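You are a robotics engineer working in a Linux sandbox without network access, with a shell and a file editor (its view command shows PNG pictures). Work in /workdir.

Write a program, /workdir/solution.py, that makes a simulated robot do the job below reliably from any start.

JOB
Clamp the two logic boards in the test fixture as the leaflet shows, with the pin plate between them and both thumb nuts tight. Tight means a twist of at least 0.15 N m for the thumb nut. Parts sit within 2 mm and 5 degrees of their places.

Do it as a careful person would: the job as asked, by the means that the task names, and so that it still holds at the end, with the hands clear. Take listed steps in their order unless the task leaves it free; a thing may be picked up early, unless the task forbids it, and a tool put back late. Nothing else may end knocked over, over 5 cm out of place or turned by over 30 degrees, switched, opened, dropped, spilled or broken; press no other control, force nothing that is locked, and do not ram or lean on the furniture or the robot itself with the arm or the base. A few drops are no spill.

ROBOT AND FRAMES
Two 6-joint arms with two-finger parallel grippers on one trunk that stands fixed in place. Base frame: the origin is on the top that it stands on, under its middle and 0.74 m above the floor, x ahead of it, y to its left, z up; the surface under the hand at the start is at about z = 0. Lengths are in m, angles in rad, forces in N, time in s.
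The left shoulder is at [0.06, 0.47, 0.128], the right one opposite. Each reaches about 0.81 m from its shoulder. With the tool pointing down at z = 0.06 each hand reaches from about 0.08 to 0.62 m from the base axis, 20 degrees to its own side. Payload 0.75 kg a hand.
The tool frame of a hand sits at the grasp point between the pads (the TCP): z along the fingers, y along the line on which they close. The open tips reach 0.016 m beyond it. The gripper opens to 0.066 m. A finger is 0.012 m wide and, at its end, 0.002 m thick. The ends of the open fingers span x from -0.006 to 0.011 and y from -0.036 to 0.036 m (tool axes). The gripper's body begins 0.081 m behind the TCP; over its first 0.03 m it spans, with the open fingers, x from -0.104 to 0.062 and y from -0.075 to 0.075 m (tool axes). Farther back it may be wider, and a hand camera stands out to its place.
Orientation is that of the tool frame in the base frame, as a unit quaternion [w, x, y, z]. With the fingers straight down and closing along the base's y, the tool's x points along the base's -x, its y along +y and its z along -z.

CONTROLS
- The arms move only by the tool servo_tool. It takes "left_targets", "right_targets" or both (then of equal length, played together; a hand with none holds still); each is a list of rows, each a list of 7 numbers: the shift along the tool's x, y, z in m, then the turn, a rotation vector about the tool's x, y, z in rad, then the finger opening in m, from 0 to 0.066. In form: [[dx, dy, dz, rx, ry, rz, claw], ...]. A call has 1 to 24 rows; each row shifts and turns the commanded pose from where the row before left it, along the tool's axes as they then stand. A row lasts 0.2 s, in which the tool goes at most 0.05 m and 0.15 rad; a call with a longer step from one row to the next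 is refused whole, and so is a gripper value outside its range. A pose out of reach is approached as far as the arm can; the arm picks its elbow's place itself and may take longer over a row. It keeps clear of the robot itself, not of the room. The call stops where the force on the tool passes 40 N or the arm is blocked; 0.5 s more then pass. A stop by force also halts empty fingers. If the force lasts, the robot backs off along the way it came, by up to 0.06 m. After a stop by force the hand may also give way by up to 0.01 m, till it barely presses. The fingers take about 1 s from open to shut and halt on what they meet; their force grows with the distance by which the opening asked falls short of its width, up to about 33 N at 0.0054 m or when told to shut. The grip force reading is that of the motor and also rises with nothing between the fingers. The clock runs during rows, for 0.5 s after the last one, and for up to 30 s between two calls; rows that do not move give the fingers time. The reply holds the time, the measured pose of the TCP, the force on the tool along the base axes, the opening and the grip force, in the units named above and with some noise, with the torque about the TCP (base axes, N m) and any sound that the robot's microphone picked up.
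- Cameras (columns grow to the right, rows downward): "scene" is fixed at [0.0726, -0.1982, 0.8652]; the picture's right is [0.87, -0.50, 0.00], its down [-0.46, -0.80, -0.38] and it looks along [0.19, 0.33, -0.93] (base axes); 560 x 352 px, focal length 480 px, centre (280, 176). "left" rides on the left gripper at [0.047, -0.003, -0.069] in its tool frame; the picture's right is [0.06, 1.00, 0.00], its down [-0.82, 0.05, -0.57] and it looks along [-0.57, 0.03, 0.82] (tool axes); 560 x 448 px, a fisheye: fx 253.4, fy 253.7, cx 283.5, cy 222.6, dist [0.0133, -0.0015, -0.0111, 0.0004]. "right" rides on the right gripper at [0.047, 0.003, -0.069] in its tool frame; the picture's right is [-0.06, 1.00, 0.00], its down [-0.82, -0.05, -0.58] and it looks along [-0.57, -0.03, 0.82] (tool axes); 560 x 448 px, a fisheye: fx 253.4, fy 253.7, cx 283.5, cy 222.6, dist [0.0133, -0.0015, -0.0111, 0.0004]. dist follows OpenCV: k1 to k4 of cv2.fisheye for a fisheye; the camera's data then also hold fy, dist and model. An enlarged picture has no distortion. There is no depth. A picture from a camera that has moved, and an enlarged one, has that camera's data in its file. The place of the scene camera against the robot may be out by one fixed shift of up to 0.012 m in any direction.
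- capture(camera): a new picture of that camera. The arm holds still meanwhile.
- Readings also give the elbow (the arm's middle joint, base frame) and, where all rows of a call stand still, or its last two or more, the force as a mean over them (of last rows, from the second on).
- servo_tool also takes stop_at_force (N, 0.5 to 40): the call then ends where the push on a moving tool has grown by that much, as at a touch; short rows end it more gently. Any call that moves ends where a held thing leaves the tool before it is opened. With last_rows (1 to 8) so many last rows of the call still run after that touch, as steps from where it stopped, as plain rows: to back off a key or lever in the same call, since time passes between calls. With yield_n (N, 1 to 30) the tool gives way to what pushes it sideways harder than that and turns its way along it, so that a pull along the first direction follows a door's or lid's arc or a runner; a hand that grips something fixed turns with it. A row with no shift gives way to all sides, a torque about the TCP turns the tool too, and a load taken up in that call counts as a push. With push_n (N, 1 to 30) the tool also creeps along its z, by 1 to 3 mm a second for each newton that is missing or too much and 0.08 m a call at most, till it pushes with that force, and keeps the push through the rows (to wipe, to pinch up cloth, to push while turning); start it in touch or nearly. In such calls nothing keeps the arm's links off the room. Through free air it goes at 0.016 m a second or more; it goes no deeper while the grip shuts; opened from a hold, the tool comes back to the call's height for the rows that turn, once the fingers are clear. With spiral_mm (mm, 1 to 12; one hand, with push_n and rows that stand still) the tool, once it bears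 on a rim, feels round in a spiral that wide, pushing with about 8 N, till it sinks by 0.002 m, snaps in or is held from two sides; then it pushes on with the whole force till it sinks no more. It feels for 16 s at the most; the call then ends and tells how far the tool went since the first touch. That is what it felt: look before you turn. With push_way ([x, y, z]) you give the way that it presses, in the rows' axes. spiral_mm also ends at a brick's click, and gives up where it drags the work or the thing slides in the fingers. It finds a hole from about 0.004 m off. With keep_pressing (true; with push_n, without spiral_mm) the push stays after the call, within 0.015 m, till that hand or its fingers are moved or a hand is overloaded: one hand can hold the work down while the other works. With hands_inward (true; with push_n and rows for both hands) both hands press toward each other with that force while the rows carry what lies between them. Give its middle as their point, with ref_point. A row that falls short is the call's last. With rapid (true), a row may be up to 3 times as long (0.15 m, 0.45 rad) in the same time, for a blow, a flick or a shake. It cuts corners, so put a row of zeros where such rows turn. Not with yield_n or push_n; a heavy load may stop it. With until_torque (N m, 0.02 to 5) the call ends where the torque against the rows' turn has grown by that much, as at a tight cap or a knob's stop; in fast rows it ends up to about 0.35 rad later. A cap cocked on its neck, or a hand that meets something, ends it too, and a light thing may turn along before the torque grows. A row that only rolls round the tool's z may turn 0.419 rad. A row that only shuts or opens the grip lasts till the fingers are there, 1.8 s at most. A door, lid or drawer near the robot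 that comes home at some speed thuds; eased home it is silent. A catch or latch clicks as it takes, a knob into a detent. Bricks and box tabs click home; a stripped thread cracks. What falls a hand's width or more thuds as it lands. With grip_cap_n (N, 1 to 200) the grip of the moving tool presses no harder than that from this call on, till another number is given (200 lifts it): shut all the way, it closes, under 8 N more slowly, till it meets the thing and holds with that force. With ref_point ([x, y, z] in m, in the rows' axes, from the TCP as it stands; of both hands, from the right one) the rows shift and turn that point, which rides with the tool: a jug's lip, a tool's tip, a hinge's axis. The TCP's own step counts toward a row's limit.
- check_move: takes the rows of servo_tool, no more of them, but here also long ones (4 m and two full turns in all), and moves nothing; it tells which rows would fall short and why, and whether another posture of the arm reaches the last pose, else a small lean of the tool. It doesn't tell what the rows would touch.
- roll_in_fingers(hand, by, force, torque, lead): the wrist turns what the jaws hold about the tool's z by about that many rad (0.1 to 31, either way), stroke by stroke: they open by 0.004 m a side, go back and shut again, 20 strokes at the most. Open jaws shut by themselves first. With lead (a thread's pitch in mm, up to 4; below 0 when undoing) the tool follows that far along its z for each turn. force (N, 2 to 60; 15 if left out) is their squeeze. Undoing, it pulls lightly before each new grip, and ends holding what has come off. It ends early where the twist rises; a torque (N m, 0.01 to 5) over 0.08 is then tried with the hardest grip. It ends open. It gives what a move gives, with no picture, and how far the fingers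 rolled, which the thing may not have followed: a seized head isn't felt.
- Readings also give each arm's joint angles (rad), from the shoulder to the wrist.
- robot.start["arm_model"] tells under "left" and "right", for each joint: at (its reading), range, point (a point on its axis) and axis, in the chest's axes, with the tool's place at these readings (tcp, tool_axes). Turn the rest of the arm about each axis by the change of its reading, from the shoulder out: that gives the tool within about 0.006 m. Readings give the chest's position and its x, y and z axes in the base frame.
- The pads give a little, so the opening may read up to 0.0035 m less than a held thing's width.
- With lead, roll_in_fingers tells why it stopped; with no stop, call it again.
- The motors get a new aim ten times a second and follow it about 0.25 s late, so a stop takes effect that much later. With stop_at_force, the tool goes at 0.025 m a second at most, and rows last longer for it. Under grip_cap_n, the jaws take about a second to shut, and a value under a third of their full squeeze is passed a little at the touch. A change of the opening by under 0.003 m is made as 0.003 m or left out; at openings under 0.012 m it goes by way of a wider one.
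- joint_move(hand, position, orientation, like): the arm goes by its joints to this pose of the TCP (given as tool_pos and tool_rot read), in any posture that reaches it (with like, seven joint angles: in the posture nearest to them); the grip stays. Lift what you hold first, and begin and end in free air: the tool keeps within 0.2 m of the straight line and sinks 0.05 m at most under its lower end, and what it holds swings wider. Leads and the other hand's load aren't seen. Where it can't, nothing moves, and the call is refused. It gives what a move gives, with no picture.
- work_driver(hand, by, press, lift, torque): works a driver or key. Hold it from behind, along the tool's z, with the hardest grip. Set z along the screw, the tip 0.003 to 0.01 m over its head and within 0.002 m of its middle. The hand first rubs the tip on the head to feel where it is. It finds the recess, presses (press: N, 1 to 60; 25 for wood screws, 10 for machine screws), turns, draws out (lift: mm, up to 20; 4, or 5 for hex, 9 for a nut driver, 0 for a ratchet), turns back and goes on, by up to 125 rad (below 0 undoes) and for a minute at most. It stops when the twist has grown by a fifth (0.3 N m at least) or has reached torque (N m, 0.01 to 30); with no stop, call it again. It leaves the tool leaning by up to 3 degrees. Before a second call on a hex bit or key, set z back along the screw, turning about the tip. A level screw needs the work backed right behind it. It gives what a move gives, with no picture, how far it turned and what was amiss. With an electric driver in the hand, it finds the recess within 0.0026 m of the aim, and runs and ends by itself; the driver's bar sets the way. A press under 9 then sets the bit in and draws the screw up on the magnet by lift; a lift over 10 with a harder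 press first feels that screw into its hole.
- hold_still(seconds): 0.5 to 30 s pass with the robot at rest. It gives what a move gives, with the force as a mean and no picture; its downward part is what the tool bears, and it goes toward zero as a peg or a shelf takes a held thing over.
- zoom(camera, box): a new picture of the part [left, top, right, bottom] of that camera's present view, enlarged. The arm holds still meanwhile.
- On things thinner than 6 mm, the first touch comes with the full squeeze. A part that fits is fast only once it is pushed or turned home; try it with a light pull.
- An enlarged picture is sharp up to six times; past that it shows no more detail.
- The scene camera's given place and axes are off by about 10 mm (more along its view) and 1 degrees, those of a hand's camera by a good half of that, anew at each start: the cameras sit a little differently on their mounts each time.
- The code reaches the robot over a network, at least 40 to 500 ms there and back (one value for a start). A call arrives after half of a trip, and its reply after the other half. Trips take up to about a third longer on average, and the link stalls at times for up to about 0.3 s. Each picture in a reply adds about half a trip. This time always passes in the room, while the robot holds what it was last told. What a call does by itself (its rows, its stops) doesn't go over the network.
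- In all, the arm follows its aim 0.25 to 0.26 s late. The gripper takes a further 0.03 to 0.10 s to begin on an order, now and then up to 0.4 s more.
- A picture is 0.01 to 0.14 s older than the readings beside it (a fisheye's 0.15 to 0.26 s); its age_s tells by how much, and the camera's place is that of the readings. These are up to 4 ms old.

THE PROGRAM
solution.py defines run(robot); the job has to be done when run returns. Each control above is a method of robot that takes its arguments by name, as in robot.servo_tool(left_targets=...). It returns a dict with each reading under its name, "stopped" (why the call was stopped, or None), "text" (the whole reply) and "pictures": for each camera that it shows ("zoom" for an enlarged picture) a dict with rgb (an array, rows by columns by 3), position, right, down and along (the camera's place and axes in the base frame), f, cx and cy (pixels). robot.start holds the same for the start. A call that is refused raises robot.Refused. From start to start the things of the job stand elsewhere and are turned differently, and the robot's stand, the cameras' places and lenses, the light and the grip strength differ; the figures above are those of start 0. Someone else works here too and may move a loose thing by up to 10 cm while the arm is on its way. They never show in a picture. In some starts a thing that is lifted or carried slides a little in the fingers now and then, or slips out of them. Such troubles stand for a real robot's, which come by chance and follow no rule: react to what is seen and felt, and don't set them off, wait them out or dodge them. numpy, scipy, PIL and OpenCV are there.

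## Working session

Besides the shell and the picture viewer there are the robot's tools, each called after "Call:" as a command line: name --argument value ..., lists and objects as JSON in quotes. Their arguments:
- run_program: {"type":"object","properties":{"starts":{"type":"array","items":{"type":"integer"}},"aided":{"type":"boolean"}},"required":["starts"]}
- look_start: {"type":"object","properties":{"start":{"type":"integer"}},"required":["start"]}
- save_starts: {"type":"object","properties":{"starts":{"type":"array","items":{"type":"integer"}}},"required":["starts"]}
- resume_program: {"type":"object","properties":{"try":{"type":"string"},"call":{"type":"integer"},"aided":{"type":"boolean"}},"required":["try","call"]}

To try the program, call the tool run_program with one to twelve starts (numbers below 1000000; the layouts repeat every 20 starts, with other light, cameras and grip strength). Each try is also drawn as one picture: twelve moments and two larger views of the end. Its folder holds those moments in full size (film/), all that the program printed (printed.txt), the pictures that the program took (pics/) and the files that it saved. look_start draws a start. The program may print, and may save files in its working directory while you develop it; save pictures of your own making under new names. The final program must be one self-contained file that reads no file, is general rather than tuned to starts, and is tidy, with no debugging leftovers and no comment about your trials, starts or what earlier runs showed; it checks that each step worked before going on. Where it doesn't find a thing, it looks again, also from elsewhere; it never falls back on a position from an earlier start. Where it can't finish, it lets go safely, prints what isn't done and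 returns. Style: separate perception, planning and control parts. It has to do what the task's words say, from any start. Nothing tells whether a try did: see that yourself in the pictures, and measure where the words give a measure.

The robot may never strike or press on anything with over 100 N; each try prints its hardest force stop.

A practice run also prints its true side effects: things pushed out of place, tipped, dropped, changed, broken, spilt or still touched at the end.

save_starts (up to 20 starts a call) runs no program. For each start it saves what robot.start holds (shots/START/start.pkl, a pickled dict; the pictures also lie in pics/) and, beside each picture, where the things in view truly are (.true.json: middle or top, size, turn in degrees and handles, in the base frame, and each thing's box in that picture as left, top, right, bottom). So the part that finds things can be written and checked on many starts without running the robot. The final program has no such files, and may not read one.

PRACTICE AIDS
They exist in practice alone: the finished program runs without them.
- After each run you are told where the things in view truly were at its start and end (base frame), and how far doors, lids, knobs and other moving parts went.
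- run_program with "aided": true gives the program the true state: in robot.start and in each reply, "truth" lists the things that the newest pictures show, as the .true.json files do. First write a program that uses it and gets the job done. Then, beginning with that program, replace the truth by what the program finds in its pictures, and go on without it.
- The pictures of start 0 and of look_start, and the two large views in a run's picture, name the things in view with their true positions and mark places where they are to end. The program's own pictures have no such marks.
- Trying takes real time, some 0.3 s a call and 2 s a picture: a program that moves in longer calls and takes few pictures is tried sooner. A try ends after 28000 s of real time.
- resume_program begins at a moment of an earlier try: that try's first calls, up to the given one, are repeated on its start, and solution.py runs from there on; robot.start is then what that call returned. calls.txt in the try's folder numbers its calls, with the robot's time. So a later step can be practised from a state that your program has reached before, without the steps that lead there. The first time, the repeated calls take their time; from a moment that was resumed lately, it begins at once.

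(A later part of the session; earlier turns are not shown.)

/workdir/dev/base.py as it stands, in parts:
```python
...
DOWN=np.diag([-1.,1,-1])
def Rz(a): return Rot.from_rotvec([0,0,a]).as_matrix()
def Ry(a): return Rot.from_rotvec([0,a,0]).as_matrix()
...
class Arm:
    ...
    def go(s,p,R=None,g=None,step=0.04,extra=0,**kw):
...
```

```bash
cd /workdir; ls runs/003_start0 runs/003_start0/pics runs/003_start0/film; cat runs/003_start0/calls.txt | cut -c1-150 | head -40
```

```text
runs/003_start0:
calls.txt
film
film.png
pics
printed.txt
solution.py

runs/003_start0/film:
00_0s.png
01_4s.png
02_4s.png
03_10s.png
04_15s.png
05_15s.png
06_20s.png
07_20s.png
08_28s.png
09_33s.png
10_33s.png
11_35s.png

runs/003_start0/pics:
000_left.json
000_left.png
000_right.json
000_right.png
000_scene.json
000_scene.png
003_scene.json
003_scene.png
004_zoom.json
004_zoom.png
005_zoom.json
005_zoom.png
007_right.json
007_right.png
008_zoom.json
008_zoom.png
010_zoom.json
010_zoom.png
011_zoom.json
011_zoom.png
012_zoom.json
012_zoom.png
013_zoom.json
013_zoom.png
014_zoom.json
014_zoom.png
016_right.json
016_right.png
018_zoom.json
018_zoom.png
020_right.json
020_right.png
021_zoom.json
021_zoom.png
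024_right.json
024_right.png
025_zoom.json
025_zoom.png
027_right.json
027_right.png
028_zoom.json
028_zoom.png
032_left.json
032_left.png
033_zoom.json
033_zoom.png
035_left.json
035_left.png
037_zoom.json
037_zoom.png
1 2.1 s servo_tool
2 4.0 s servo_tool
3 4.5 s capture
4 5.1 s zoom
5 5.7 s zoom
6 8.6 s servo_tool
7 9.1 s capture
8 9.7 s zoom
9 10.3 s zoom
10 11.0 s zoom
11 11.7 s zoom
12 12.3 s zoom
13 12.9 s zoom
14 14.6 s servo_tool
15 15.1 s capture
16 15.7 s zoom
17 17.6 s servo_tool
18 18.1 s capture
19 18.7 s zoom
20 20.4 s servo_tool
21 20.8 s capture
22 21.4 s zoom
23 23.5 s servo_tool
24 23.9 s capture
25 24.5 s zoom
26 28.1 s servo_tool
27 30.2 s servo_tool
28 30.7 s capture
29 31.3 s zoom
30 33.0 s servo_tool
31 33.5 s capture
32 34.1 s zoom
```

View /workdir/runs/003_start0/film.png

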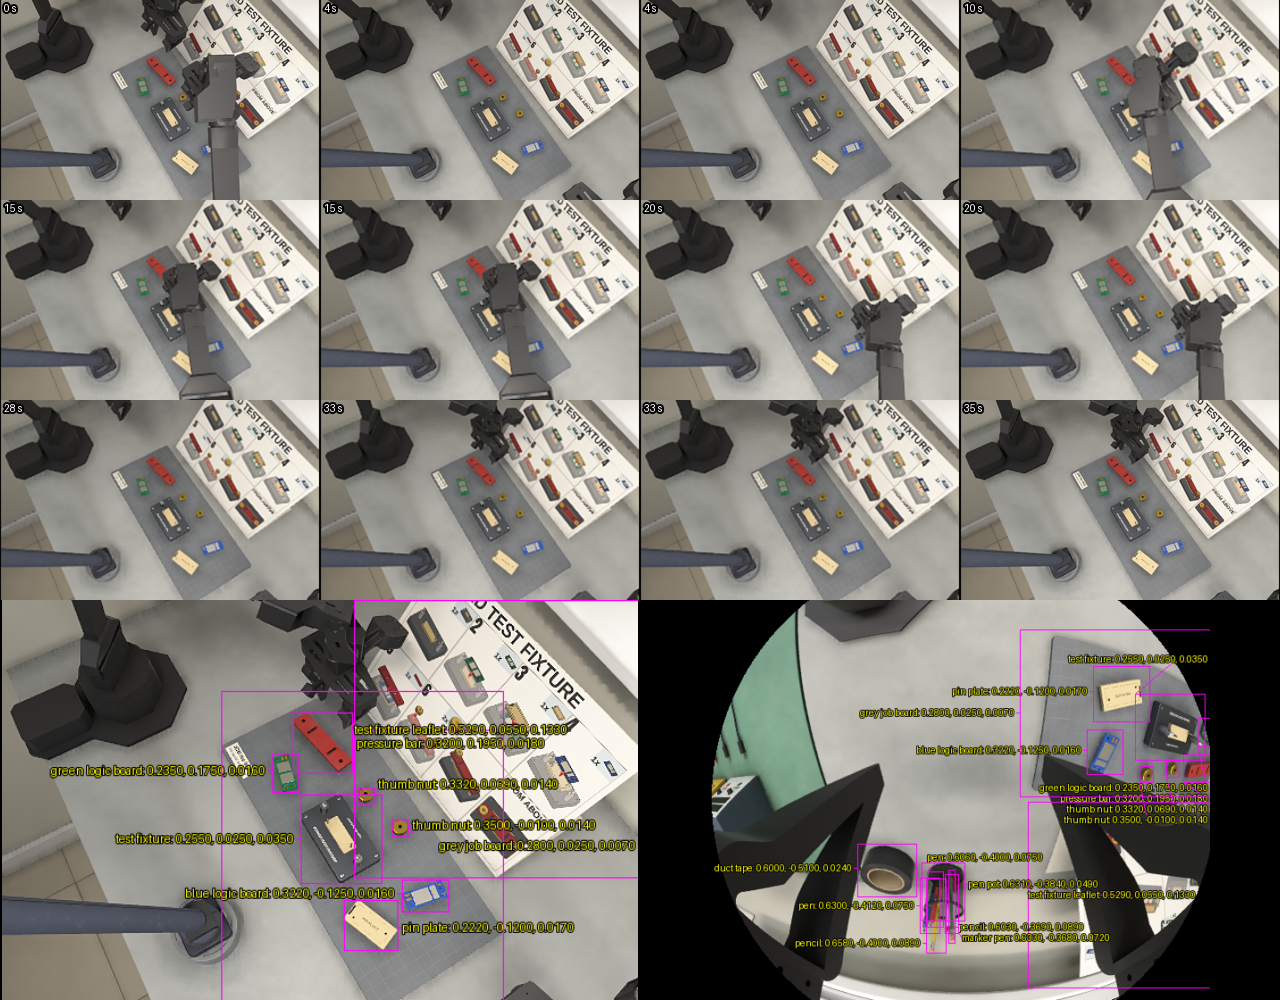

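```bash
cd /workdir; cat > dev/mont.py <<'EOF'
import sys,numpy as np
from PIL import Image, ImageDraw
def mont(files,out,cols=3,rot=0,w=None,label=True):
    ims=[(Image.open(f).convert('RGB') if isinstance(f,str) else Image.fromarray(f)).rotate(rot,expand=True) for f in files]
    if w: ims=[i.resize((w,int(i.height*w/i.width)),Image.LANCZOS) for i in ims]
    W=max(i.width for i in ims);H=max(i.height for i in ims)
    rows=(len(ims)+cols-1)//cols
    M=Image.new('RGB',(W*cols,H*rows))
    for k,i in enumerate(ims):
        if label and isinstance(files[k],str): ImageDraw.Draw(i).text((3,3),files[k].split('/')[-1],fill=(255,255,0))
        M.paste(i,(k%cols*W,k//cols*H))
    M.save(out)
if __name__=='__main__':
    mont(sys.argv[5:],sys.argv[1],int(sys.argv[2]),int(sys.argv[3]),int(sys.argv[4]) or None)
EOF
P=runs/003_start0/pics; python3 dev/mont.py pics/a.png 3 180 0 $P/014_zoom.png $P/013_zoom.png $P/012_zoom.png $P/011_zoom.png $P/010_zoom.png $P/008_zoom.png
python3 dev/mont.py pics/b.png 3 0 0 $P/018_zoom.png $P/021_zoom.png $P/025_zoom.png $P/028_zoom.png $P/033_zoom.png $P/037_zoom.png
```

```text
(no output)
```

View /workdir/pics/a.png

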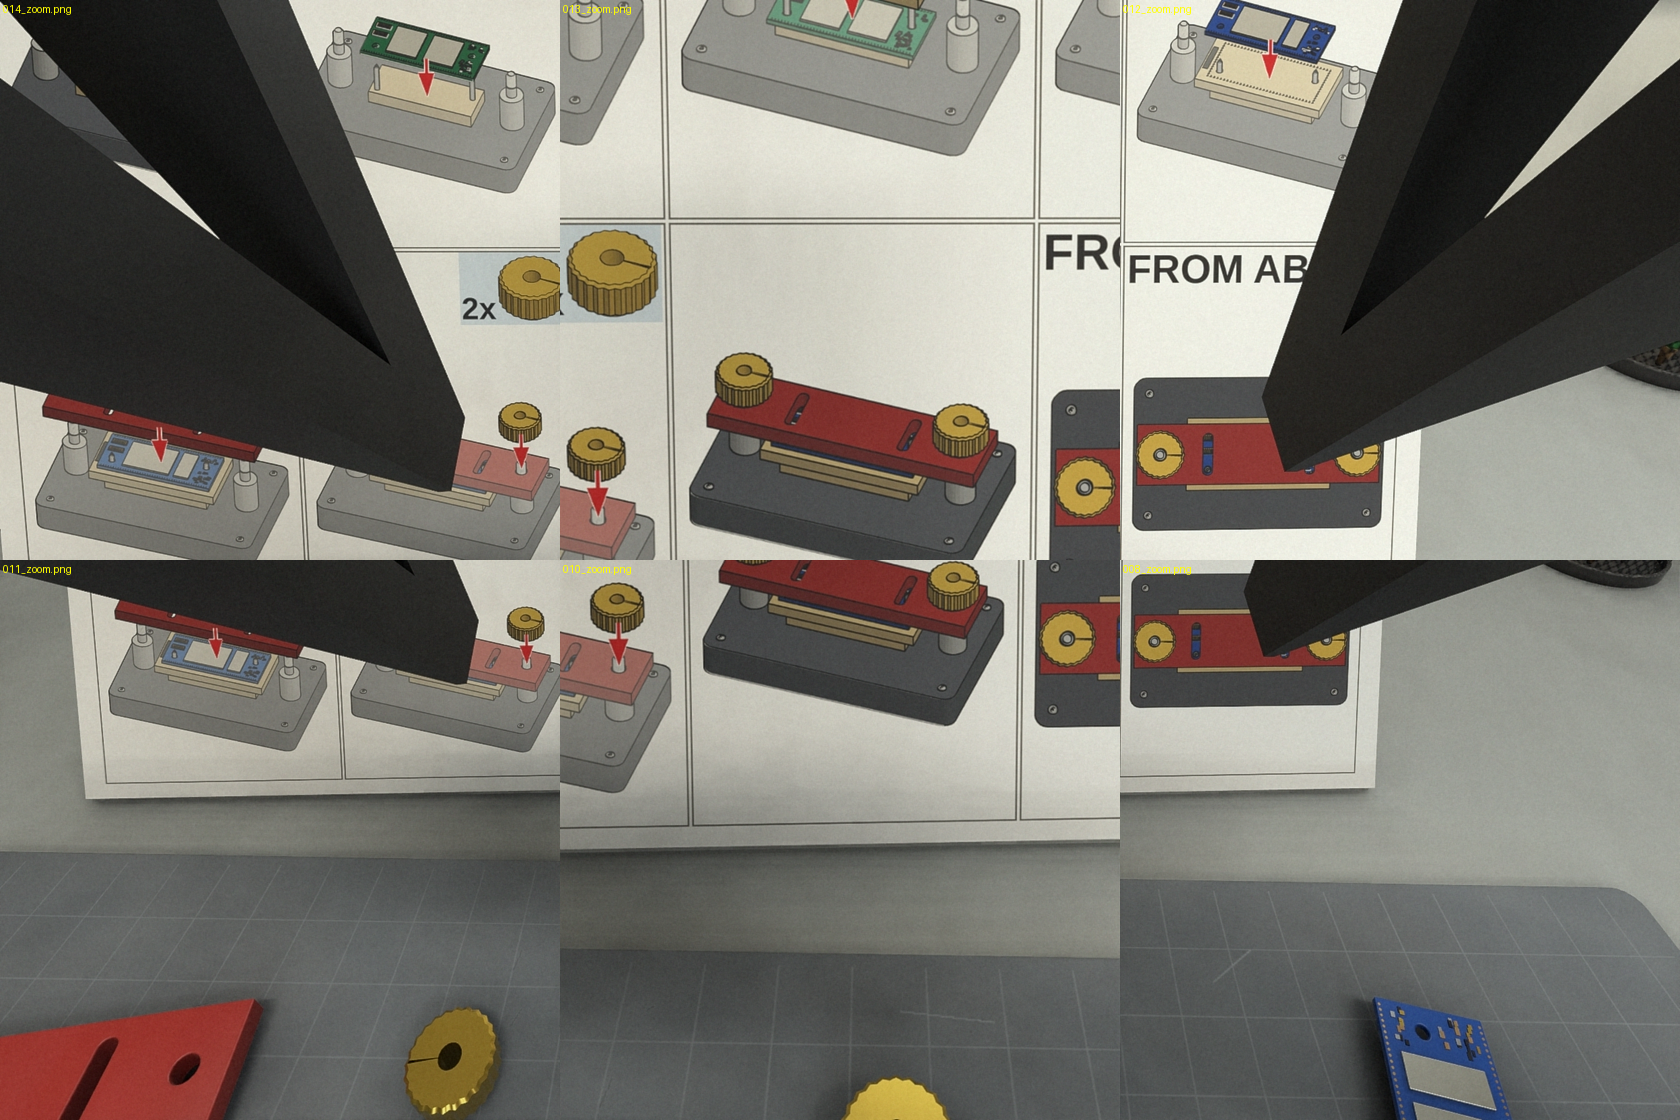

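View /workdir/pics/b.png

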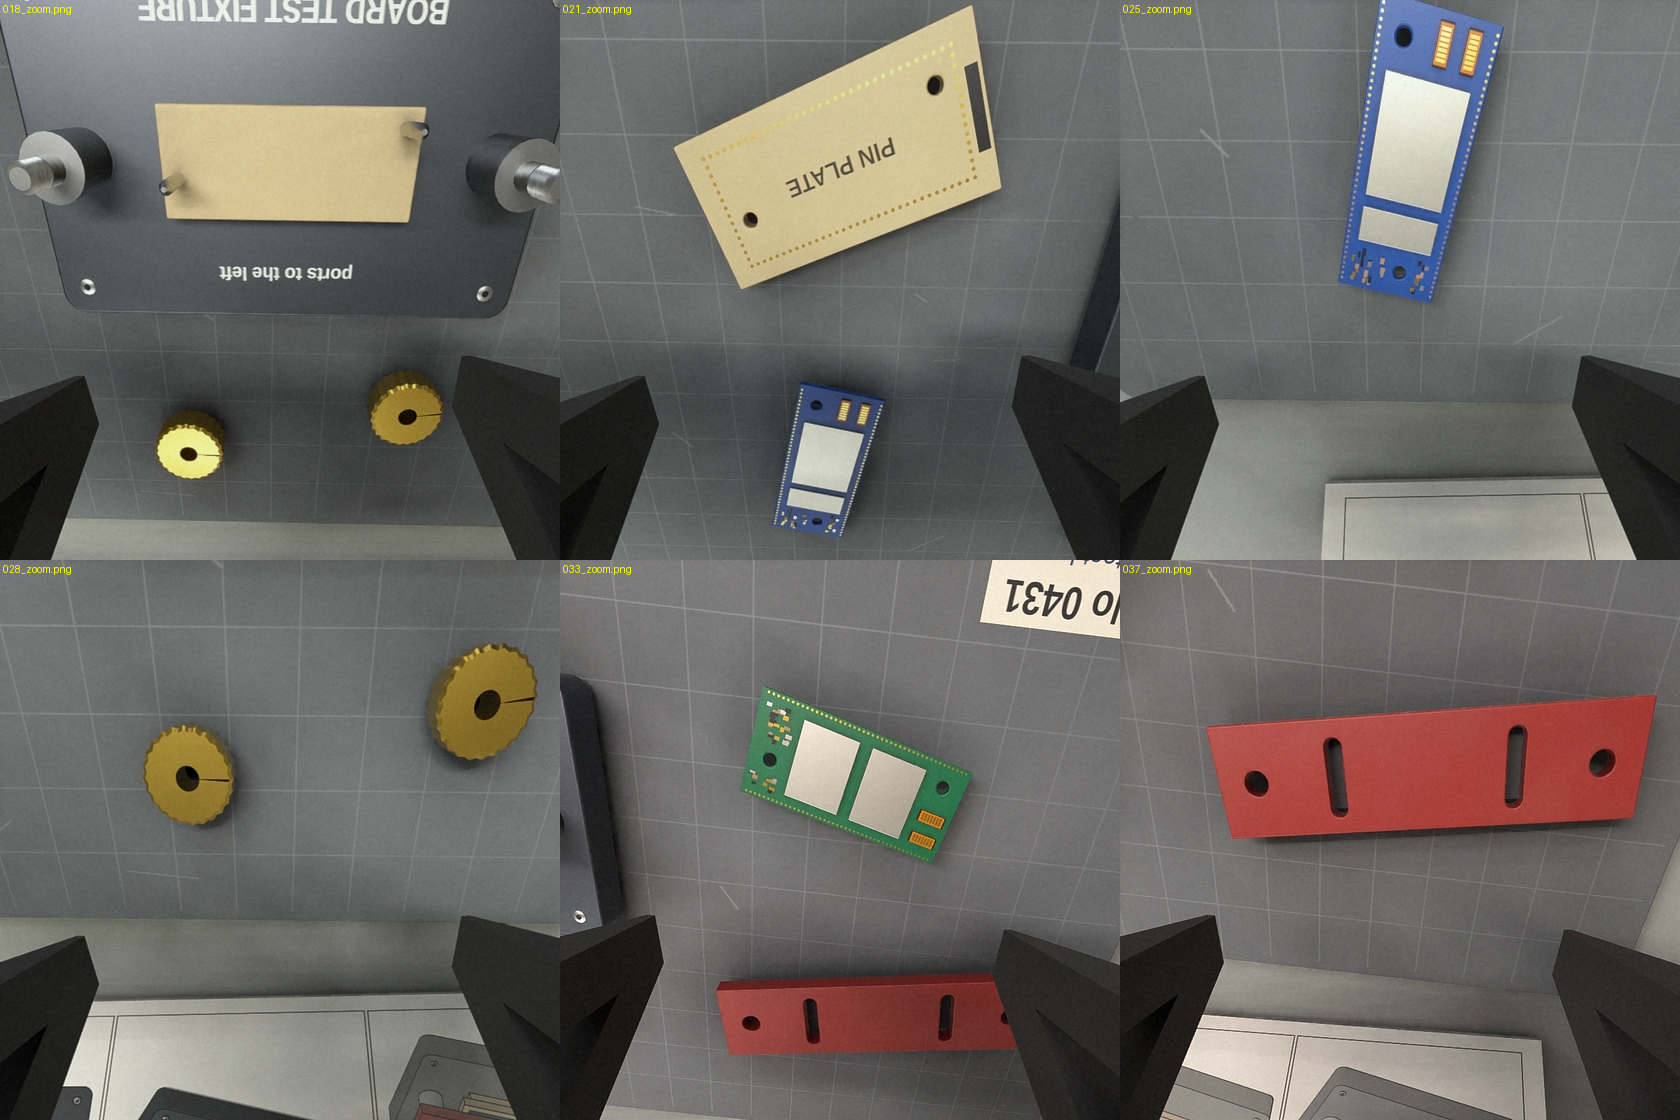

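```bash
cd /workdir; cat dev/base.py > solution.py; cat >> solution.py <<'EOF'
def boxat(pic,P,half):
    v=np.array(P)-pic['position'];x,y,z=v@pic['right'],v@pic['down'],v@pic['along']
    r=np.hypot(x,y);th=np.arctan2(r,z);u=283.5+253.4*th*x/r;w=222.6+253.4*th*y/r
    u=np.clip(u,half,560-half);w=np.clip(w,half,448-half)
    return [int(u-half),int(w-half),int(u+half),int(w+half)]
def run(robot):
    L=Arm(robot,'left');R=Arm(robot,'right')
    R.go([0.25,-0.33,0.25],DOWN)
    L.go([0.25,0.33,0.25],DOWN)
    for y in (-0.10,0.0,0.10):
        R.go([0.33,y,0.27],Ry(-0.8)@DOWN,extra=2)
        p=robot.capture(camera='right')['pictures']['right']
        robot.zoom(camera='right',box=boxat(p,[0.53,y+0.0,0.17],55))
    robot.zoom(camera='right',box=boxat(p,[0.53,0.2,0.17],55))
    R.go([0.2,-0.0,0.2],Ry(-0.6)@DOWN)
    R.go([0.16,0.02,0.075],Ry(-0.6)@DOWN,extra=2)
    p=robot.capture(camera='right')['pictures']['right']
    for P in ([0.255,0.025,0.04],[0.255,0.07,0.04],[0.255,-0.02,0.04],[0.235,0.175,0.016],[0.222,-0.12,0.016]):
        robot.zoom(camera='right',box=boxat(p,P,60))
    R.go([0.14,-0.12,0.05],Ry(-0.8)@DOWN,extra=2)
    p=robot.capture(camera='right')['pictures']['right']
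    for P in ([0.222,-0.12,0.016],[0.322,-0.125,0.016],[0.255,0.025,0.04]):
        robot.zoom(camera='right',box=boxat(p,P,60))
    R.go([0.25,-0.33,0.25],DOWN)
EOF
```

```text
(no output)
```

Call:
run_program --starts '[0]'

```text
start 0: the program ran to its end; ended at 30 s after 26 calls; force stops 0; side effects: none; picture: runs/004_start0/film.png
truly, at the start (base frame, m): green logic board middle [0.235, 0.175, 0.016], turned -104.0 degrees; pin plate middle [0.222, -0.12, 0.017], turned -69.0 degrees; blue logic board middle [0.322, -0.125, 0.016], turned -12.0 degrees; pressure bar middle [0.32, 0.195, 0.018], turned -81.0 degrees; thumb nut middle [0.332, 0.069, 0.014], turned 100.0 degrees; thumb nut middle [0.35, -0.01, 0.014], turned 90.0 degrees; test fixture middle [0.255, 0.025, 0.035], turned -90.0 degrees; grey job board middle [0.28, 0.025, 0.007], turned -90.0 degrees; test fixture leaflet middle [0.529, 0.055, 0.133], turned -88.0 degrees
truly, at the end (base frame, m): green logic board middle [0.235, 0.175, 0.016], turned -104.0 degrees; pin plate middle [0.222, -0.12, 0.017], turned -69.0 degrees; blue logic board middle [0.322, -0.125, 0.016], turned -12.0 degrees; pressure bar middle [0.32, 0.195, 0.018], turned -81.0 degrees; thumb nut middle [0.332, 0.069, 0.014], turned 100.0 degrees; thumb nut middle [0.35, -0.01, 0.014], turned 90.0 degrees; test fixture middle [0.255, 0.025, 0.035], turned -90.0 degrees; pencil middle [0.603, -0.369, 0.089], turned -29.0 degrees; grey job board middle [0.28, 0.025, 0.007], turned -90.0 degrees; pen middle [0.606, -0.4, 0.075], turned 29.0 degrees; pen middle [0.63, -0.412, 0.075], turned 91.0 degrees; test fixture leaflet middle [0.529, 0.055, 0.133], turned -88.0 degrees; marker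 pen middle [0.633, -0.368, 0.072], turned 17.0 degrees; pen pot middle [0.631, -0.384, 0.049], turned -90.0 degrees; duct tape middle [0.6, -0.51, 0.024], turned -90.0 degrees; pencil middle [0.658, -0.4, 0.089], turned 150.0 degrees
right cmd [ 0.25 -0.33  0.25] err mm [0.8 0.2 3. ] rot err deg [ 0.57  0.   -0.34] F [1.5, 0.6, 0.3] stop None []
left cmd [0.25 0.33 0.25] err mm [ 0.6 -0.2 -1.9] rot err deg [-0.46 -0.34 -0.23] F [1.1, -0.9, 0.7] stop None []
right cmd [ 0.33 -0.1   0.27] err mm [-2.9 -4.8 -0.1] rot err deg [-0.15  0.15  0.06] F [-1.1, -2.5, -1.0] stop None []
right cmd [0.33 0.   0.27] err mm [ 0.2 -1.7 -1.3] rot err deg [ 0.11 -0.32  0.04] F [-0.7, -5.5, -1.7] stop None []
right cmd [0.33 0.1  0.27] err mm [ -0.3 -48.4  -2.2] rot err deg [0.06 0.04 0.15] F [-1.4, -4.2, -0.7] stop None []
right cmd [ 0.2 -0.   0.2] err mm [  1.1 -45.6  -3.9] rot err deg [-0.83 -0.64 -0.02] F [0.9, 3.8, 0.5] stop None []
right cmd [0.16  0.02  0.075] err mm [  0.2 -45.8   5. ] rot err deg [ 0.51 -0.43 -0.08] F [-0.5, 0.4, -0.3] stop None []
right cmd [ 0.14 -0.12  0.05] err mm [  0.3 -45.7  -2.1] rot err deg [-0.42 -0.68 -0.18] F [-0.8, 1.9, -1.3] stop None []
right cmd [ 0.25 -0.33  0.25] err mm [ -5.7 -52.   -2.8] rot err deg [ 0.34  0.   -0.34] F [-1.8, -0.6, -2.0] stop None []
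```

```bash
cd /workdir; P=runs/004_start0/pics; ls $P | grep png | tr '\n' ' '; Z=($(ls $P/*zoom.png)); python3 dev/mont.py pics/a.png 2 180 700 ${Z[@]:0:4}; python3 dev/mont.py pics/b.png 4 180 450 ${Z[@]:4:8}
```

```text
000_left.png 000_right.png 000_scene.png 005_right.png 006_zoom.png 008_right.png 009_zoom.png 012_right.png 013_zoom.png 014_zoom.png 018_right.png 019_zoom.png 020_zoom.png 021_zoom.png 022_zoom.png 023_zoom.png 026_right.png 027_zoom.png 028_zoom.png 029_zoom.png 
```

View /workdir/pics/a.png

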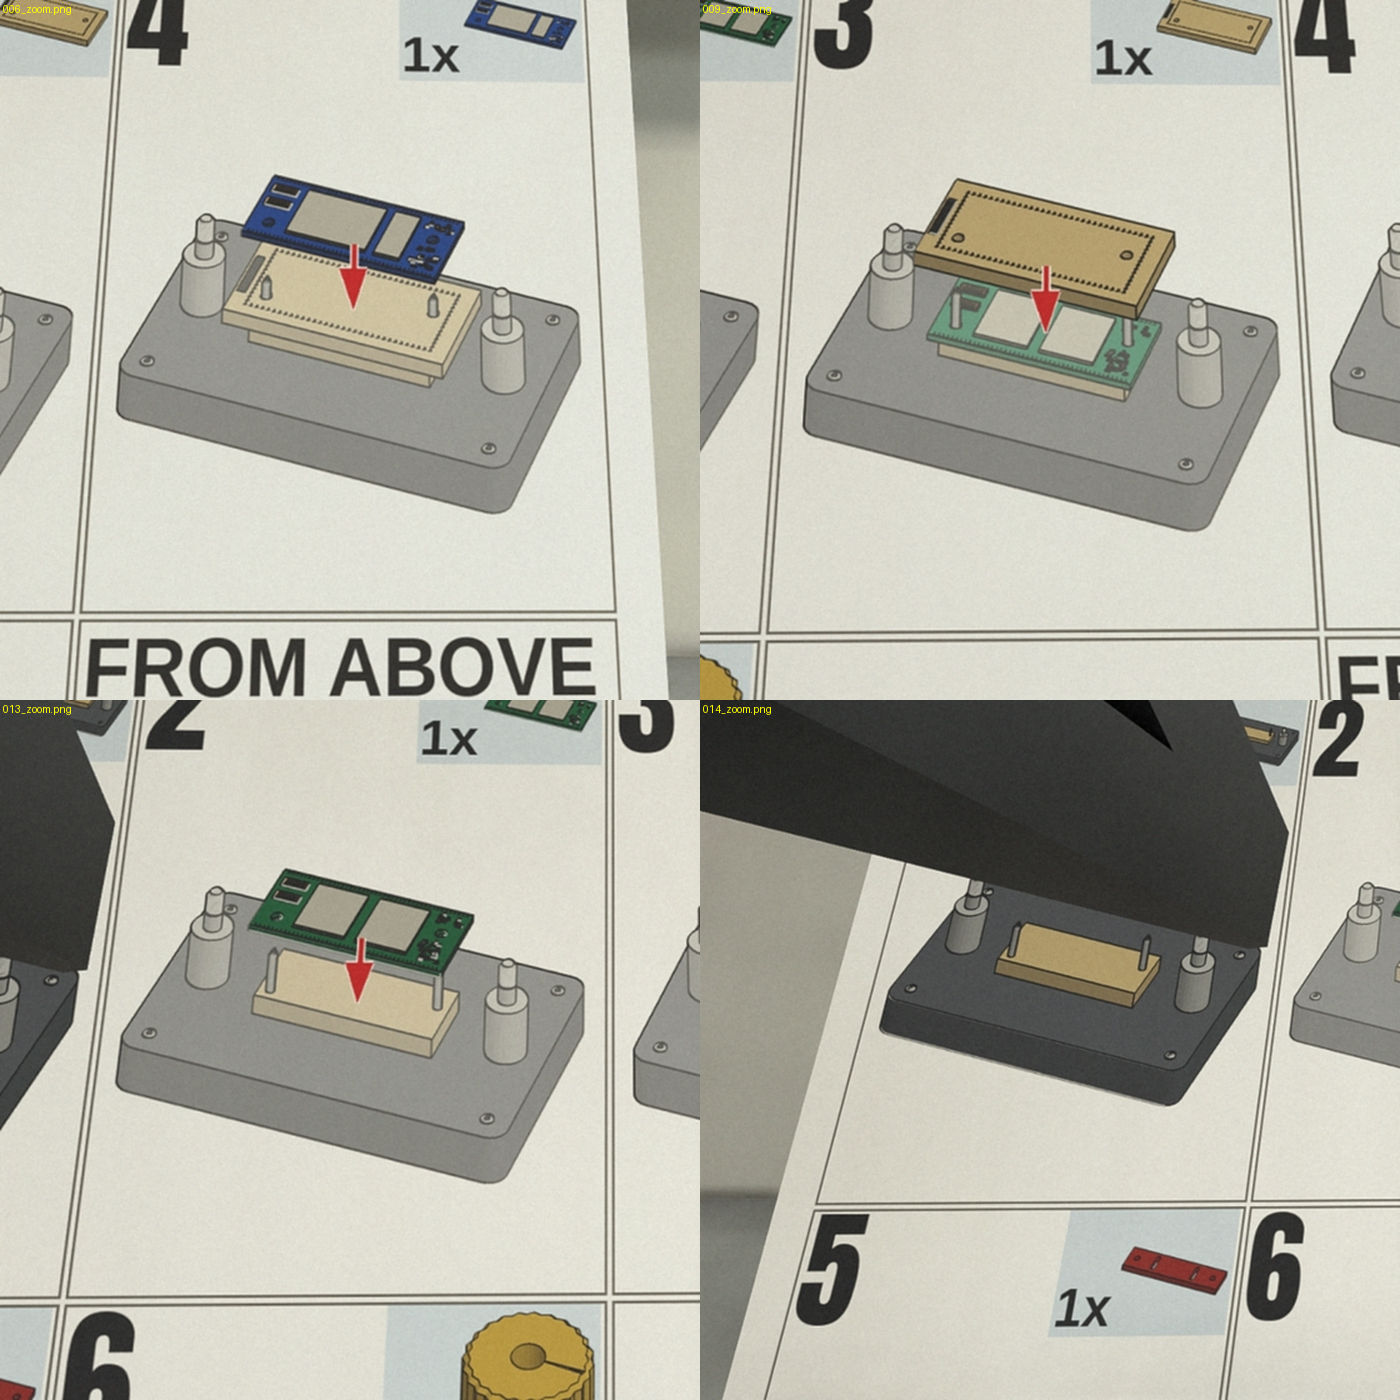

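View /workdir/pics/b.png

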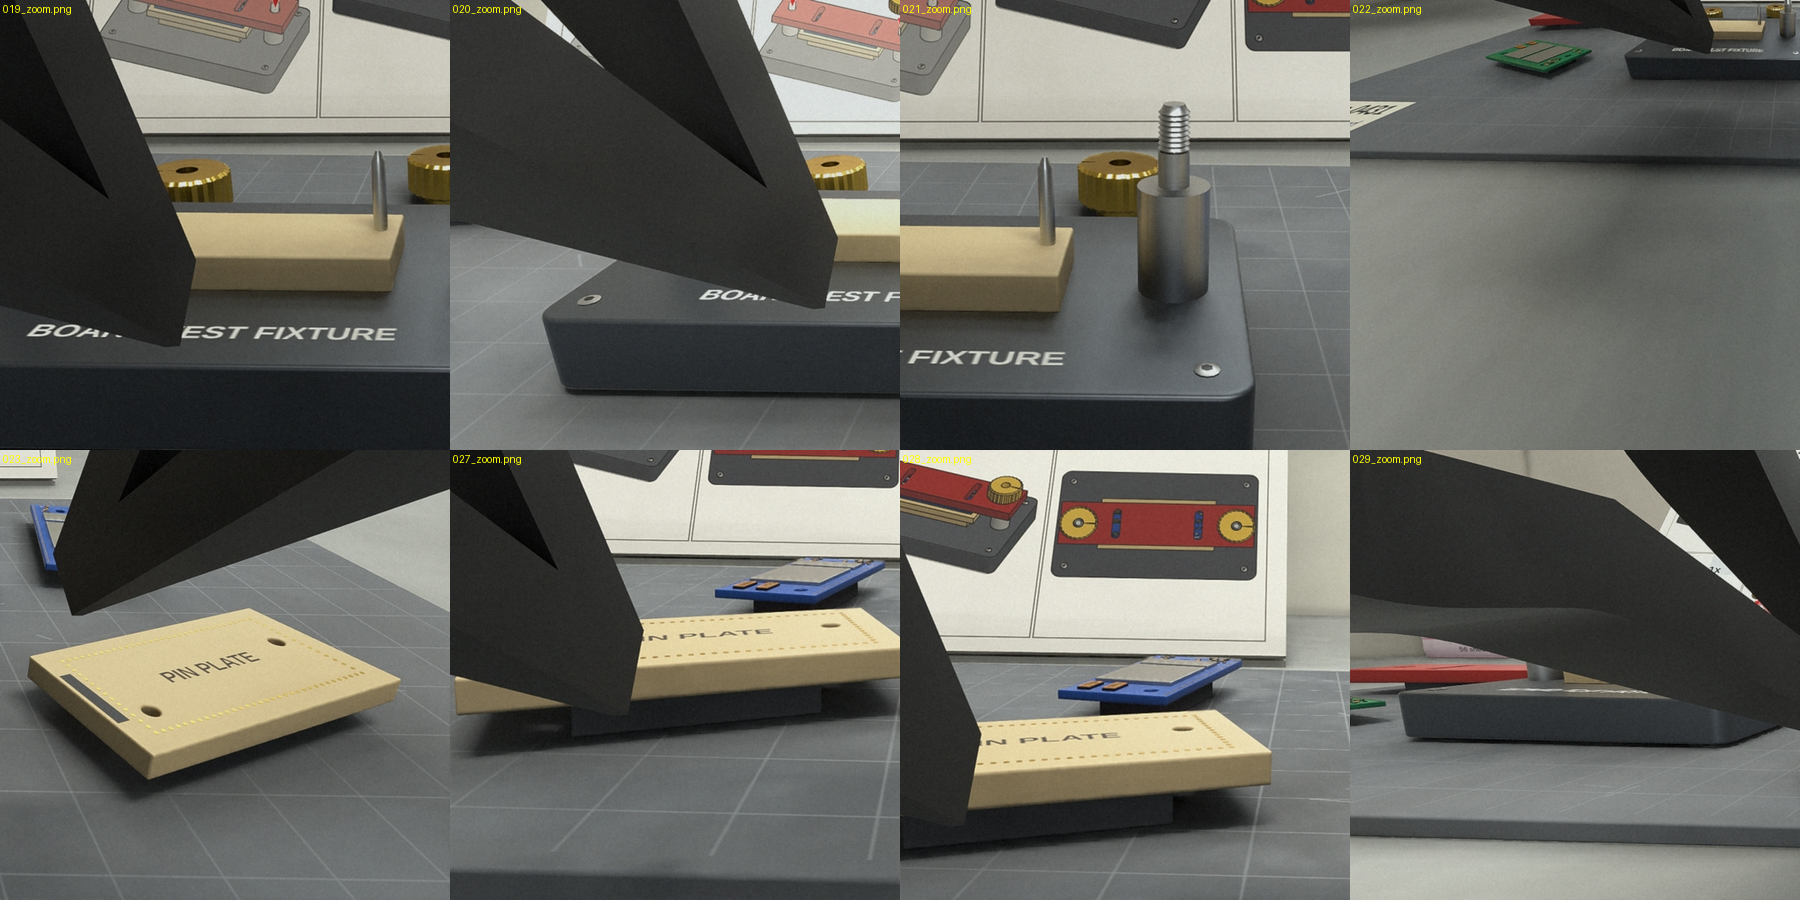

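```bash
cd /workdir; cat >> dev/base.py <<'EOF'
def fish_px(pic,P):
    v=np.array(P)-pic['position'];x,y,z=v@pic['right'],v@pic['down'],v@pic['along']
    r=np.hypot(x,y);th=np.arctan2(r,z);return 283.5+253.4*th*x/r,222.6+253.4*th*y/r
def boxat(pic,P,half):
    u,w=fish_px(pic,P)
    u=np.clip(u,half,560-half);w=np.clip(w,half,448-half)
    return [int(u-half),int(w-half),int(u+half),int(w+half)]
def strip(r):
    return {k:v for k,v in r.items() if k not in('text','truth')}
EOF
cat dev/base.py > solution.py; cat >> solution.py <<'EOF'
def run(robot):
    L=Arm(robot,'left');R=Arm(robot,'right');log=[]
    R.go([0.2,-0.30,0.2],DOWN)
    L.go([0.2,0.30,0.2],DOWN)
    def snap(A,tag,box=None):
        r=robot.capture(camera=A.h) if box is None else robot.zoom(camera=A.h,box=box)
        p=list(r['pictures'].values())[0];log.append((tag,A.h,strip(A.last),p));return p
    for A,sg in((R,-1),(L,1)):
        A.go([0.2,sg*0.36,0.08],DOWN)
        for g in(0.066,0.03,0.0):
            A.go(A.p,g=g,extra=6)
            snap(A,f'fing{g}');snap(A,f'fing{g}',[160,130,410,380])
        A.go([0.2,sg*0.30,0.2],g=0.066,extra=4)
    def view(A,tag,C,yaw,tilt,d,half):
        Rr=Rz(yaw)@Ry(tilt)@DOWN
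        dirn=Rr@np.array([-0.22,0,0.975])
        cam=np.array(C)-d*dirn
        p=cam-Rr@np.array([0.047,0,-0.069])
        A.go(p,Rr,extra=2)
        print(tag,p)
        pic=snap(A,tag);snap(A,tag,boxat(pic,C,half))
    F=[0.205,-0.025,0.035]
    for yaw,tilt,d in((0,0.2,0.16),(0,-0.4,0.16),(0.8,-0.4,0.16),(1.57,-0.4,0.17),(1.57,0.1,0.16),(2.4,-0.35,0.17)):
        view(R,'fix',F,yaw,tilt,d,100)
    for tag,C in(('plate',[0.172,-0.17,0.018]),('blue',[0.272,-0.175,0.016]),('nut',[0.3,-0.06,0.02])):
        for yaw,tilt,d in((1.57,-0.5,0.14),(0,-0.5,0.14),(0,0.2,0.125)):
            view(R,tag,C,yaw,tilt,d,85 if tag!='nut' else 50)
    R.go([0.2,-0.30,0.2],DOWN)
    for yaw,tilt,d in((-0.8,-0.4,0.16),(-1.57,-0.4,0.17),(-2.4,-0.35,0.17)):
        view(L,'fix',F,yaw,tilt,d,100)
    for tag,C in(('green',[0.185,0.125,0.016]),('bar',[0.27,0.145,0.02])):
        for yaw,tilt,d in((-1.57,-0.5,0.15),(0,-0.5,0.15),(0,0.2,0.135)):
            view(L,tag,C,yaw,tilt,d,85 if tag!='bar' else 125)
    pickle.dump(log,open('log.pkl','wb'))
EOF
```

```text
(no output)
```

Call:
run_program --starts '[1]' --aided true

```text
start 1: the program ran to its end; ended at 97 s after 97 calls; force stops 4, the hardest at 44 N; side effects: fx bar is still touched; picture: runs/005_start1/film.png
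truly, at the start (base frame, m): green logic board middle [0.185, 0.125, 0.016], turned -104.0 degrees; pin plate middle [0.172, -0.17, 0.017], turned -69.0 degrees; blue logic board middle [0.272, -0.175, 0.016], turned -12.0 degrees; pressure bar middle [0.27, 0.145, 0.018], turned -81.0 degrees; thumb nut middle [0.287, 0.01, 0.014], turned 124.0 degrees; thumb nut middle [0.3, -0.06, 0.014], turned 90.0 degrees; test fixture leaflet middle [0.477, -0.108, 0.133], turned -92.0 degrees; test fixture middle [0.205, -0.025, 0.035], turned -90.0 degrees; grey job board middle [0.23, -0.025, 0.007], turned -90.0 degrees; pencil middle [0.553, -0.419, 0.089], turned -29.0 degrees; pen middle [0.556, -0.45, 0.075], turned 29.0 degrees; marker pen middle [0.583, -0.418, 0.072], turned 17.0 degrees; pen middle [0.605, -0.421, 0.075], turned -152.0 degrees
truly, at the end (base frame, m): green logic board middle [0.167, 0.13, 0.014], turned 173.0 degrees; pin plate middle [0.172, -0.17, 0.017], turned -69.0 degrees; blue logic board middle [0.272, -0.175, 0.015], turned -12.0 degrees; pressure bar middle [0.271, 0.148, 0.021], turned -80.0 degrees; thumb nut middle [0.287, 0.01, 0.013], turned 124.0 degrees; thumb nut middle [0.3, -0.06, 0.014], turned 90.0 degrees; test fixture middle [0.205, -0.025, 0.035], turned -90.0 degrees; grey job board middle [0.23, -0.025, 0.007], turned -90.0 degrees; test fixture leaflet middle [0.477, -0.108, 0.133], turned -92.0 degrees; pencil middle [0.553, -0.419, 0.089], turned -29.0 degrees; pen middle [0.556, -0.45, 0.075], turned 29.0 degrees; marker pen middle [0.583, -0.418, 0.072], turned 17.0 degrees; pen middle [0.58, -0.462, 0.075], turned 91.0 degrees; pen pot middle [0.581, -0.434, 0.049], turned -90.0 degrees; pen middle [0.605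, -0.421, 0.075], turned -152.0 degrees
087 ] err mm [-2.4 -1.6 -4.9] rot err deg [-0.59 -0.06  0.91] F [-0.3, -2.8, -0.3] stop None []
nut [ 0.28185561 -0.06        0.08700352]
right cmd [ 0.3296 -0.06    0.0679] err mm [-2.6 -0.1 -3.6] rot err deg [-0.41 -0.21  0.5 ] F [-2.4, -2.6, -1.1] stop None []
nut [ 0.32961594 -0.06        0.06794697]
right cmd [ 0.2 -0.3  0.2] err mm [ 2.1  2.9 -6.7] rot err deg [0.23 0.   0.69] F [1.3, 1.1, 0.6] stop None []
left cmd [ 0.189  -0.0085  0.1197] err mm [ 24.5  72.4 -72.1] rot err deg [3.74 1.6  5.06] F [0.3, -2.5, -0.8] stop stopped in row 9 (left hand): the force on the tool passed its limit at 42 N (the readings are from after the stop); the commanded pose is now the measured one []
fix [ 0.18896817 -0.00849301  0.11972744]
left cmd [0.205  0.0038 0.1279] err mm [ 18.8  75.4 -79.2] rot err deg [4.26 2.54 5.56] F [0.0, 0.5, -2.2] stop None []
fix [0.20497704 0.00383403 0.12785107]
left cmd [ 0.2228 -0.0087  0.1292] err mm [ 22.1  75.9 -72.2] rot err deg [3.06 2.09 5.68] F [-1.1, 1.7, -0.3] stop None []
fix [ 0.2228135  -0.00868258  0.12917613]
left cmd [0.185  0.1497 0.0905] err mm [  5.4  70.9 -62.3] rot err deg [2.86 2.23 5.08] F [1.4, -2.6, 0.6] stop None []
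green [0.18498029 0.14974946 0.09050521]
left cmd [0.1603 0.125  0.0905] err mm [  9.6  72.1 -61.7] rot err deg [3.03 1.88 5.27] F [0.4, 2.5, 0.1] stop None []
green [0.16025053 0.125      0.09050521]
left cmd [0.2144 0.125  0.0739] err mm [-10.1  62.1 -49.2] rot err deg [0.13 2.32 0.1 ] F [-14.1, 7.1, 31.2] stop None []
green [0.21439682 0.125      0.07393969]
left cmd [0.27   0.1697 0.0945] err mm [-63.6  18.9 -69.2] rot err deg [32.78 32.7  83.39] F [-1.4, 1.3, -0.4] stop stopped in row 2 (left hand): the force on the tool passed its limit at 40 N (the readings are from after the stop); the commanded pose is now the measured one []
bar [0.26998029 0.16974946 0.09450521]
left cmd [0.2453 0.145  0.0945] err mm [-48.   20.  -56.6] rot err deg [16.29 41.27 37.75] F [0.4, -2.0, -0.7] stop stopped in row 9 (left hand): the force on the tool passed its limit at 40 N (the readings are from after the stop); the commanded pose is now the measured one []
bar [0.24525053 0.145      0.09450521]
left cmd [0.2994 0.145  0.0779] err mm [-88.6  29.3 -44. ] rot err deg [ 9.48 36.25 27.22] F [-1.0, 1.6, 5.5] stop stopped in row 7 (left hand): the force on the tool passed its limit at 44 N (the readings are from after the stop); the commanded pose is now the measured one []
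bar [0.29939682 0.145      0.07793969]
```

```bash
cd /workdir; grep -v '^fix\|^plate\|^blue\|^nut' runs/005_start1/printed.txt | cut -c1-130 | head -32; ls runs/005_start1
```

```text
right cmd [ 0.2 -0.3  0.2] err mm [ 1.4  0.8 -0.9] rot err deg [ 0.   -0.11  0.34] F [1.1, 0.9, 1.4] stop None []
left cmd [0.2 0.3 0.2] err mm [ 6.4 -9.9 -0.8] rot err deg [0.57 0.23 0.11] F [-0.9, 1.3, -1.9] stop stopped in row 6 (left hand):
right cmd [ 0.2  -0.36  0.08] err mm [4.4 1.9 1.2] rot err deg [ 0.34 -0.34  0.34] F [0.1, 0.2, 0.7] stop None []
right cmd [ 0.2  -0.36  0.08] err mm [4.  1.8 0.5] rot err deg [ 0.34 -0.34  0.34] F [-0.6, -0.3, 1.5] stop None []
right cmd [ 0.2  -0.36  0.08] err mm [ 3.7  1.5 -0.3] rot err deg [ 0.23 -0.11  0.34] F [-0.1, 0.2, 0.5] stop None []
right cmd [ 0.2  -0.36  0.08] err mm [ 3.2  1.8 -0.6] rot err deg [ 0.11 -0.11  0.23] F [0.9, 0.7, 0.2] stop None []
right cmd [ 0.2 -0.3  0.2] err mm [-0.8 -1.3 -5.2] rot err deg [0.   0.11 0.46] F [-1.0, -1.5, -1.0] stop None []
left cmd [0.2  0.36 0.08] err mm [  7.1 -13.7   5. ] rot err deg [0.34 0.11 0.11] F [1.3, -0.3, 0.0] stop None []
left cmd [0.2  0.36 0.08] err mm [  7.3 -13.9   4.2] rot err deg [ 0.11 -0.11  0.11] F [0.2, -0.9, 0.0] stop None []
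left cmd [0.2  0.36 0.08] err mm [  7.4 -13.4   4. ] rot err deg [0.   0.11 0.  ] F [1.2, -0.1, 0.6] stop None []
left cmd [0.2  0.36 0.08] err mm [  7.2 -13.3   3.8] rot err deg [0.   0.11 0.  ] F [0.0, -1.2, -0.3] stop None []
left cmd [0.2 0.3 0.2] err mm [ 14.3  32.1 -74.3] rot err deg [0.69 0.46 2.64] F [0.2, 0.7, -0.9] stop stopped in row 4 (left hand
right cmd [ 0.2338 -0.025   0.1179] err mm [-2.  -0.9 -5. ] rot err deg [-0.65 -0.21  0.41] F [-1.7, -3.6, -1.0] stop None []
right cmd [ 0.182  -0.025   0.1197] err mm [ -2.5   1.6 -13.7] rot err deg [-1.37  0.07  0.42] F [-0.1, 3.7, -0.3] stop None []
right cmd [ 0.189  -0.0415  0.1197] err mm [ -1.4  -0.2 -10.9] rot err deg [-1.07 -0.08  0.18] F [0.8, 3.5, 0.5] stop None []
right cmd [ 0.205  -0.0538  0.1279] err mm [ -3.4  -2.7 -13.7] rot err deg [-1.55  0.21  0.67] F [0.1, -0.1, -1.6] stop None []
right cmd [ 0.205  -0.0046  0.1204] err mm [-2.7 -1.4 -5.5] rot err deg [-0.35 -0.06  0.37] F [-1.7, -3.9, -0.5] stop None []
right cmd [ 0.2228 -0.0413  0.1292] err mm [ -0.9   0.1 -12.7] rot err deg [-1.38  0.23  0.24] F [2.5, 3.1, 0.0] stop None []
right cmd [ 0.172  -0.1881  0.085 ] err mm [-0.1 -0.4 -4.7] rot err deg [-0.4   0.17  1.01] F [0.5, 2.4, -0.1] stop None []
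right cmd [ 0.1539 -0.17    0.085 ] err mm [-0.5 -3.4 -4.9] rot err deg [-0.45 -0.2   0.83] F [0.3, -2.0, -0.5] stop None []
right cmd [ 0.2016 -0.17    0.0659] err mm [-3.4 -1.9 -2.4] rot err deg [-0.17 -0.32  0.59] F [-1.1, -2.4, -0.8] stop None []
right cmd [ 0.272  -0.1931  0.083 ] err mm [-0.7  2.  -4.6] rot err deg [-0.06 -0.08  0.69] F [-0.3, 1.4, 0.1] stop None []
right cmd [ 0.2539 -0.175   0.083 ] err mm [-1.4 -1.7 -4.2] rot err deg [-0.39 -0.06  0.61] F [-0.2, -1.7, -0.6] stop None []
right cmd [ 0.3016 -0.175   0.0639] err mm [-2.3 -0.7 -4. ] rot err deg [-0.17 -0.09  0.59] F [-2.5, -1.9, 0.0] stop None []
right cmd [ 0.3    -0.0781  0.087 ] err mm [-5.4 -1.  -7.5] rot err deg [-0.83  0.53  0.6 ] F [-0.6, -0.9, 0.0] stop None []
right cmd [ 0.2819 -0.06    0.087 ] err mm [-2.4 -1.6 -4.9] rot err deg [-0.59 -0.06  0.91] F [-0.3, -2.8, -0.3] stop None []
right cmd [ 0.3296 -0.06    0.0679] err mm [-2.6 -0.1 -3.6] rot err deg [-0.41 -0.21  0.5 ] F [-2.4, -2.6, -1.1] stop None []
right cmd [ 0.2 -0.3  0.2] err mm [ 2.1  2.9 -6.7] rot err deg [0.23 0.   0.69] F [1.3, 1.1, 0.6] stop None []
left cmd [ 0.189  -0.0085  0.1197] err mm [ 24.5  72.4 -72.1] rot err deg [3.74 1.6  5.06] F [0.3, -2.5, -0.8] stop stopped in row
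left cmd [0.205  0.0038 0.1279] err mm [ 18.8  75.4 -79.2] rot err deg [4.26 2.54 5.56] F [0.0, 0.5, -2.2] stop None []
left cmd [ 0.2228 -0.0087  0.1292] err mm [ 22.1  75.9 -72.2] rot err deg [3.06 2.09 5.68] F [-1.1, 1.7, -0.3] stop None []
left cmd [0.185  0.1497 0.0905] err mm [  5.4  70.9 -62.3] rot err deg [2.86 2.23 5.08] F [1.4, -2.6, 0.6] stop None []
calls.txt
film
film.png
log.pkl
pics
printed.txt
solution.py
```

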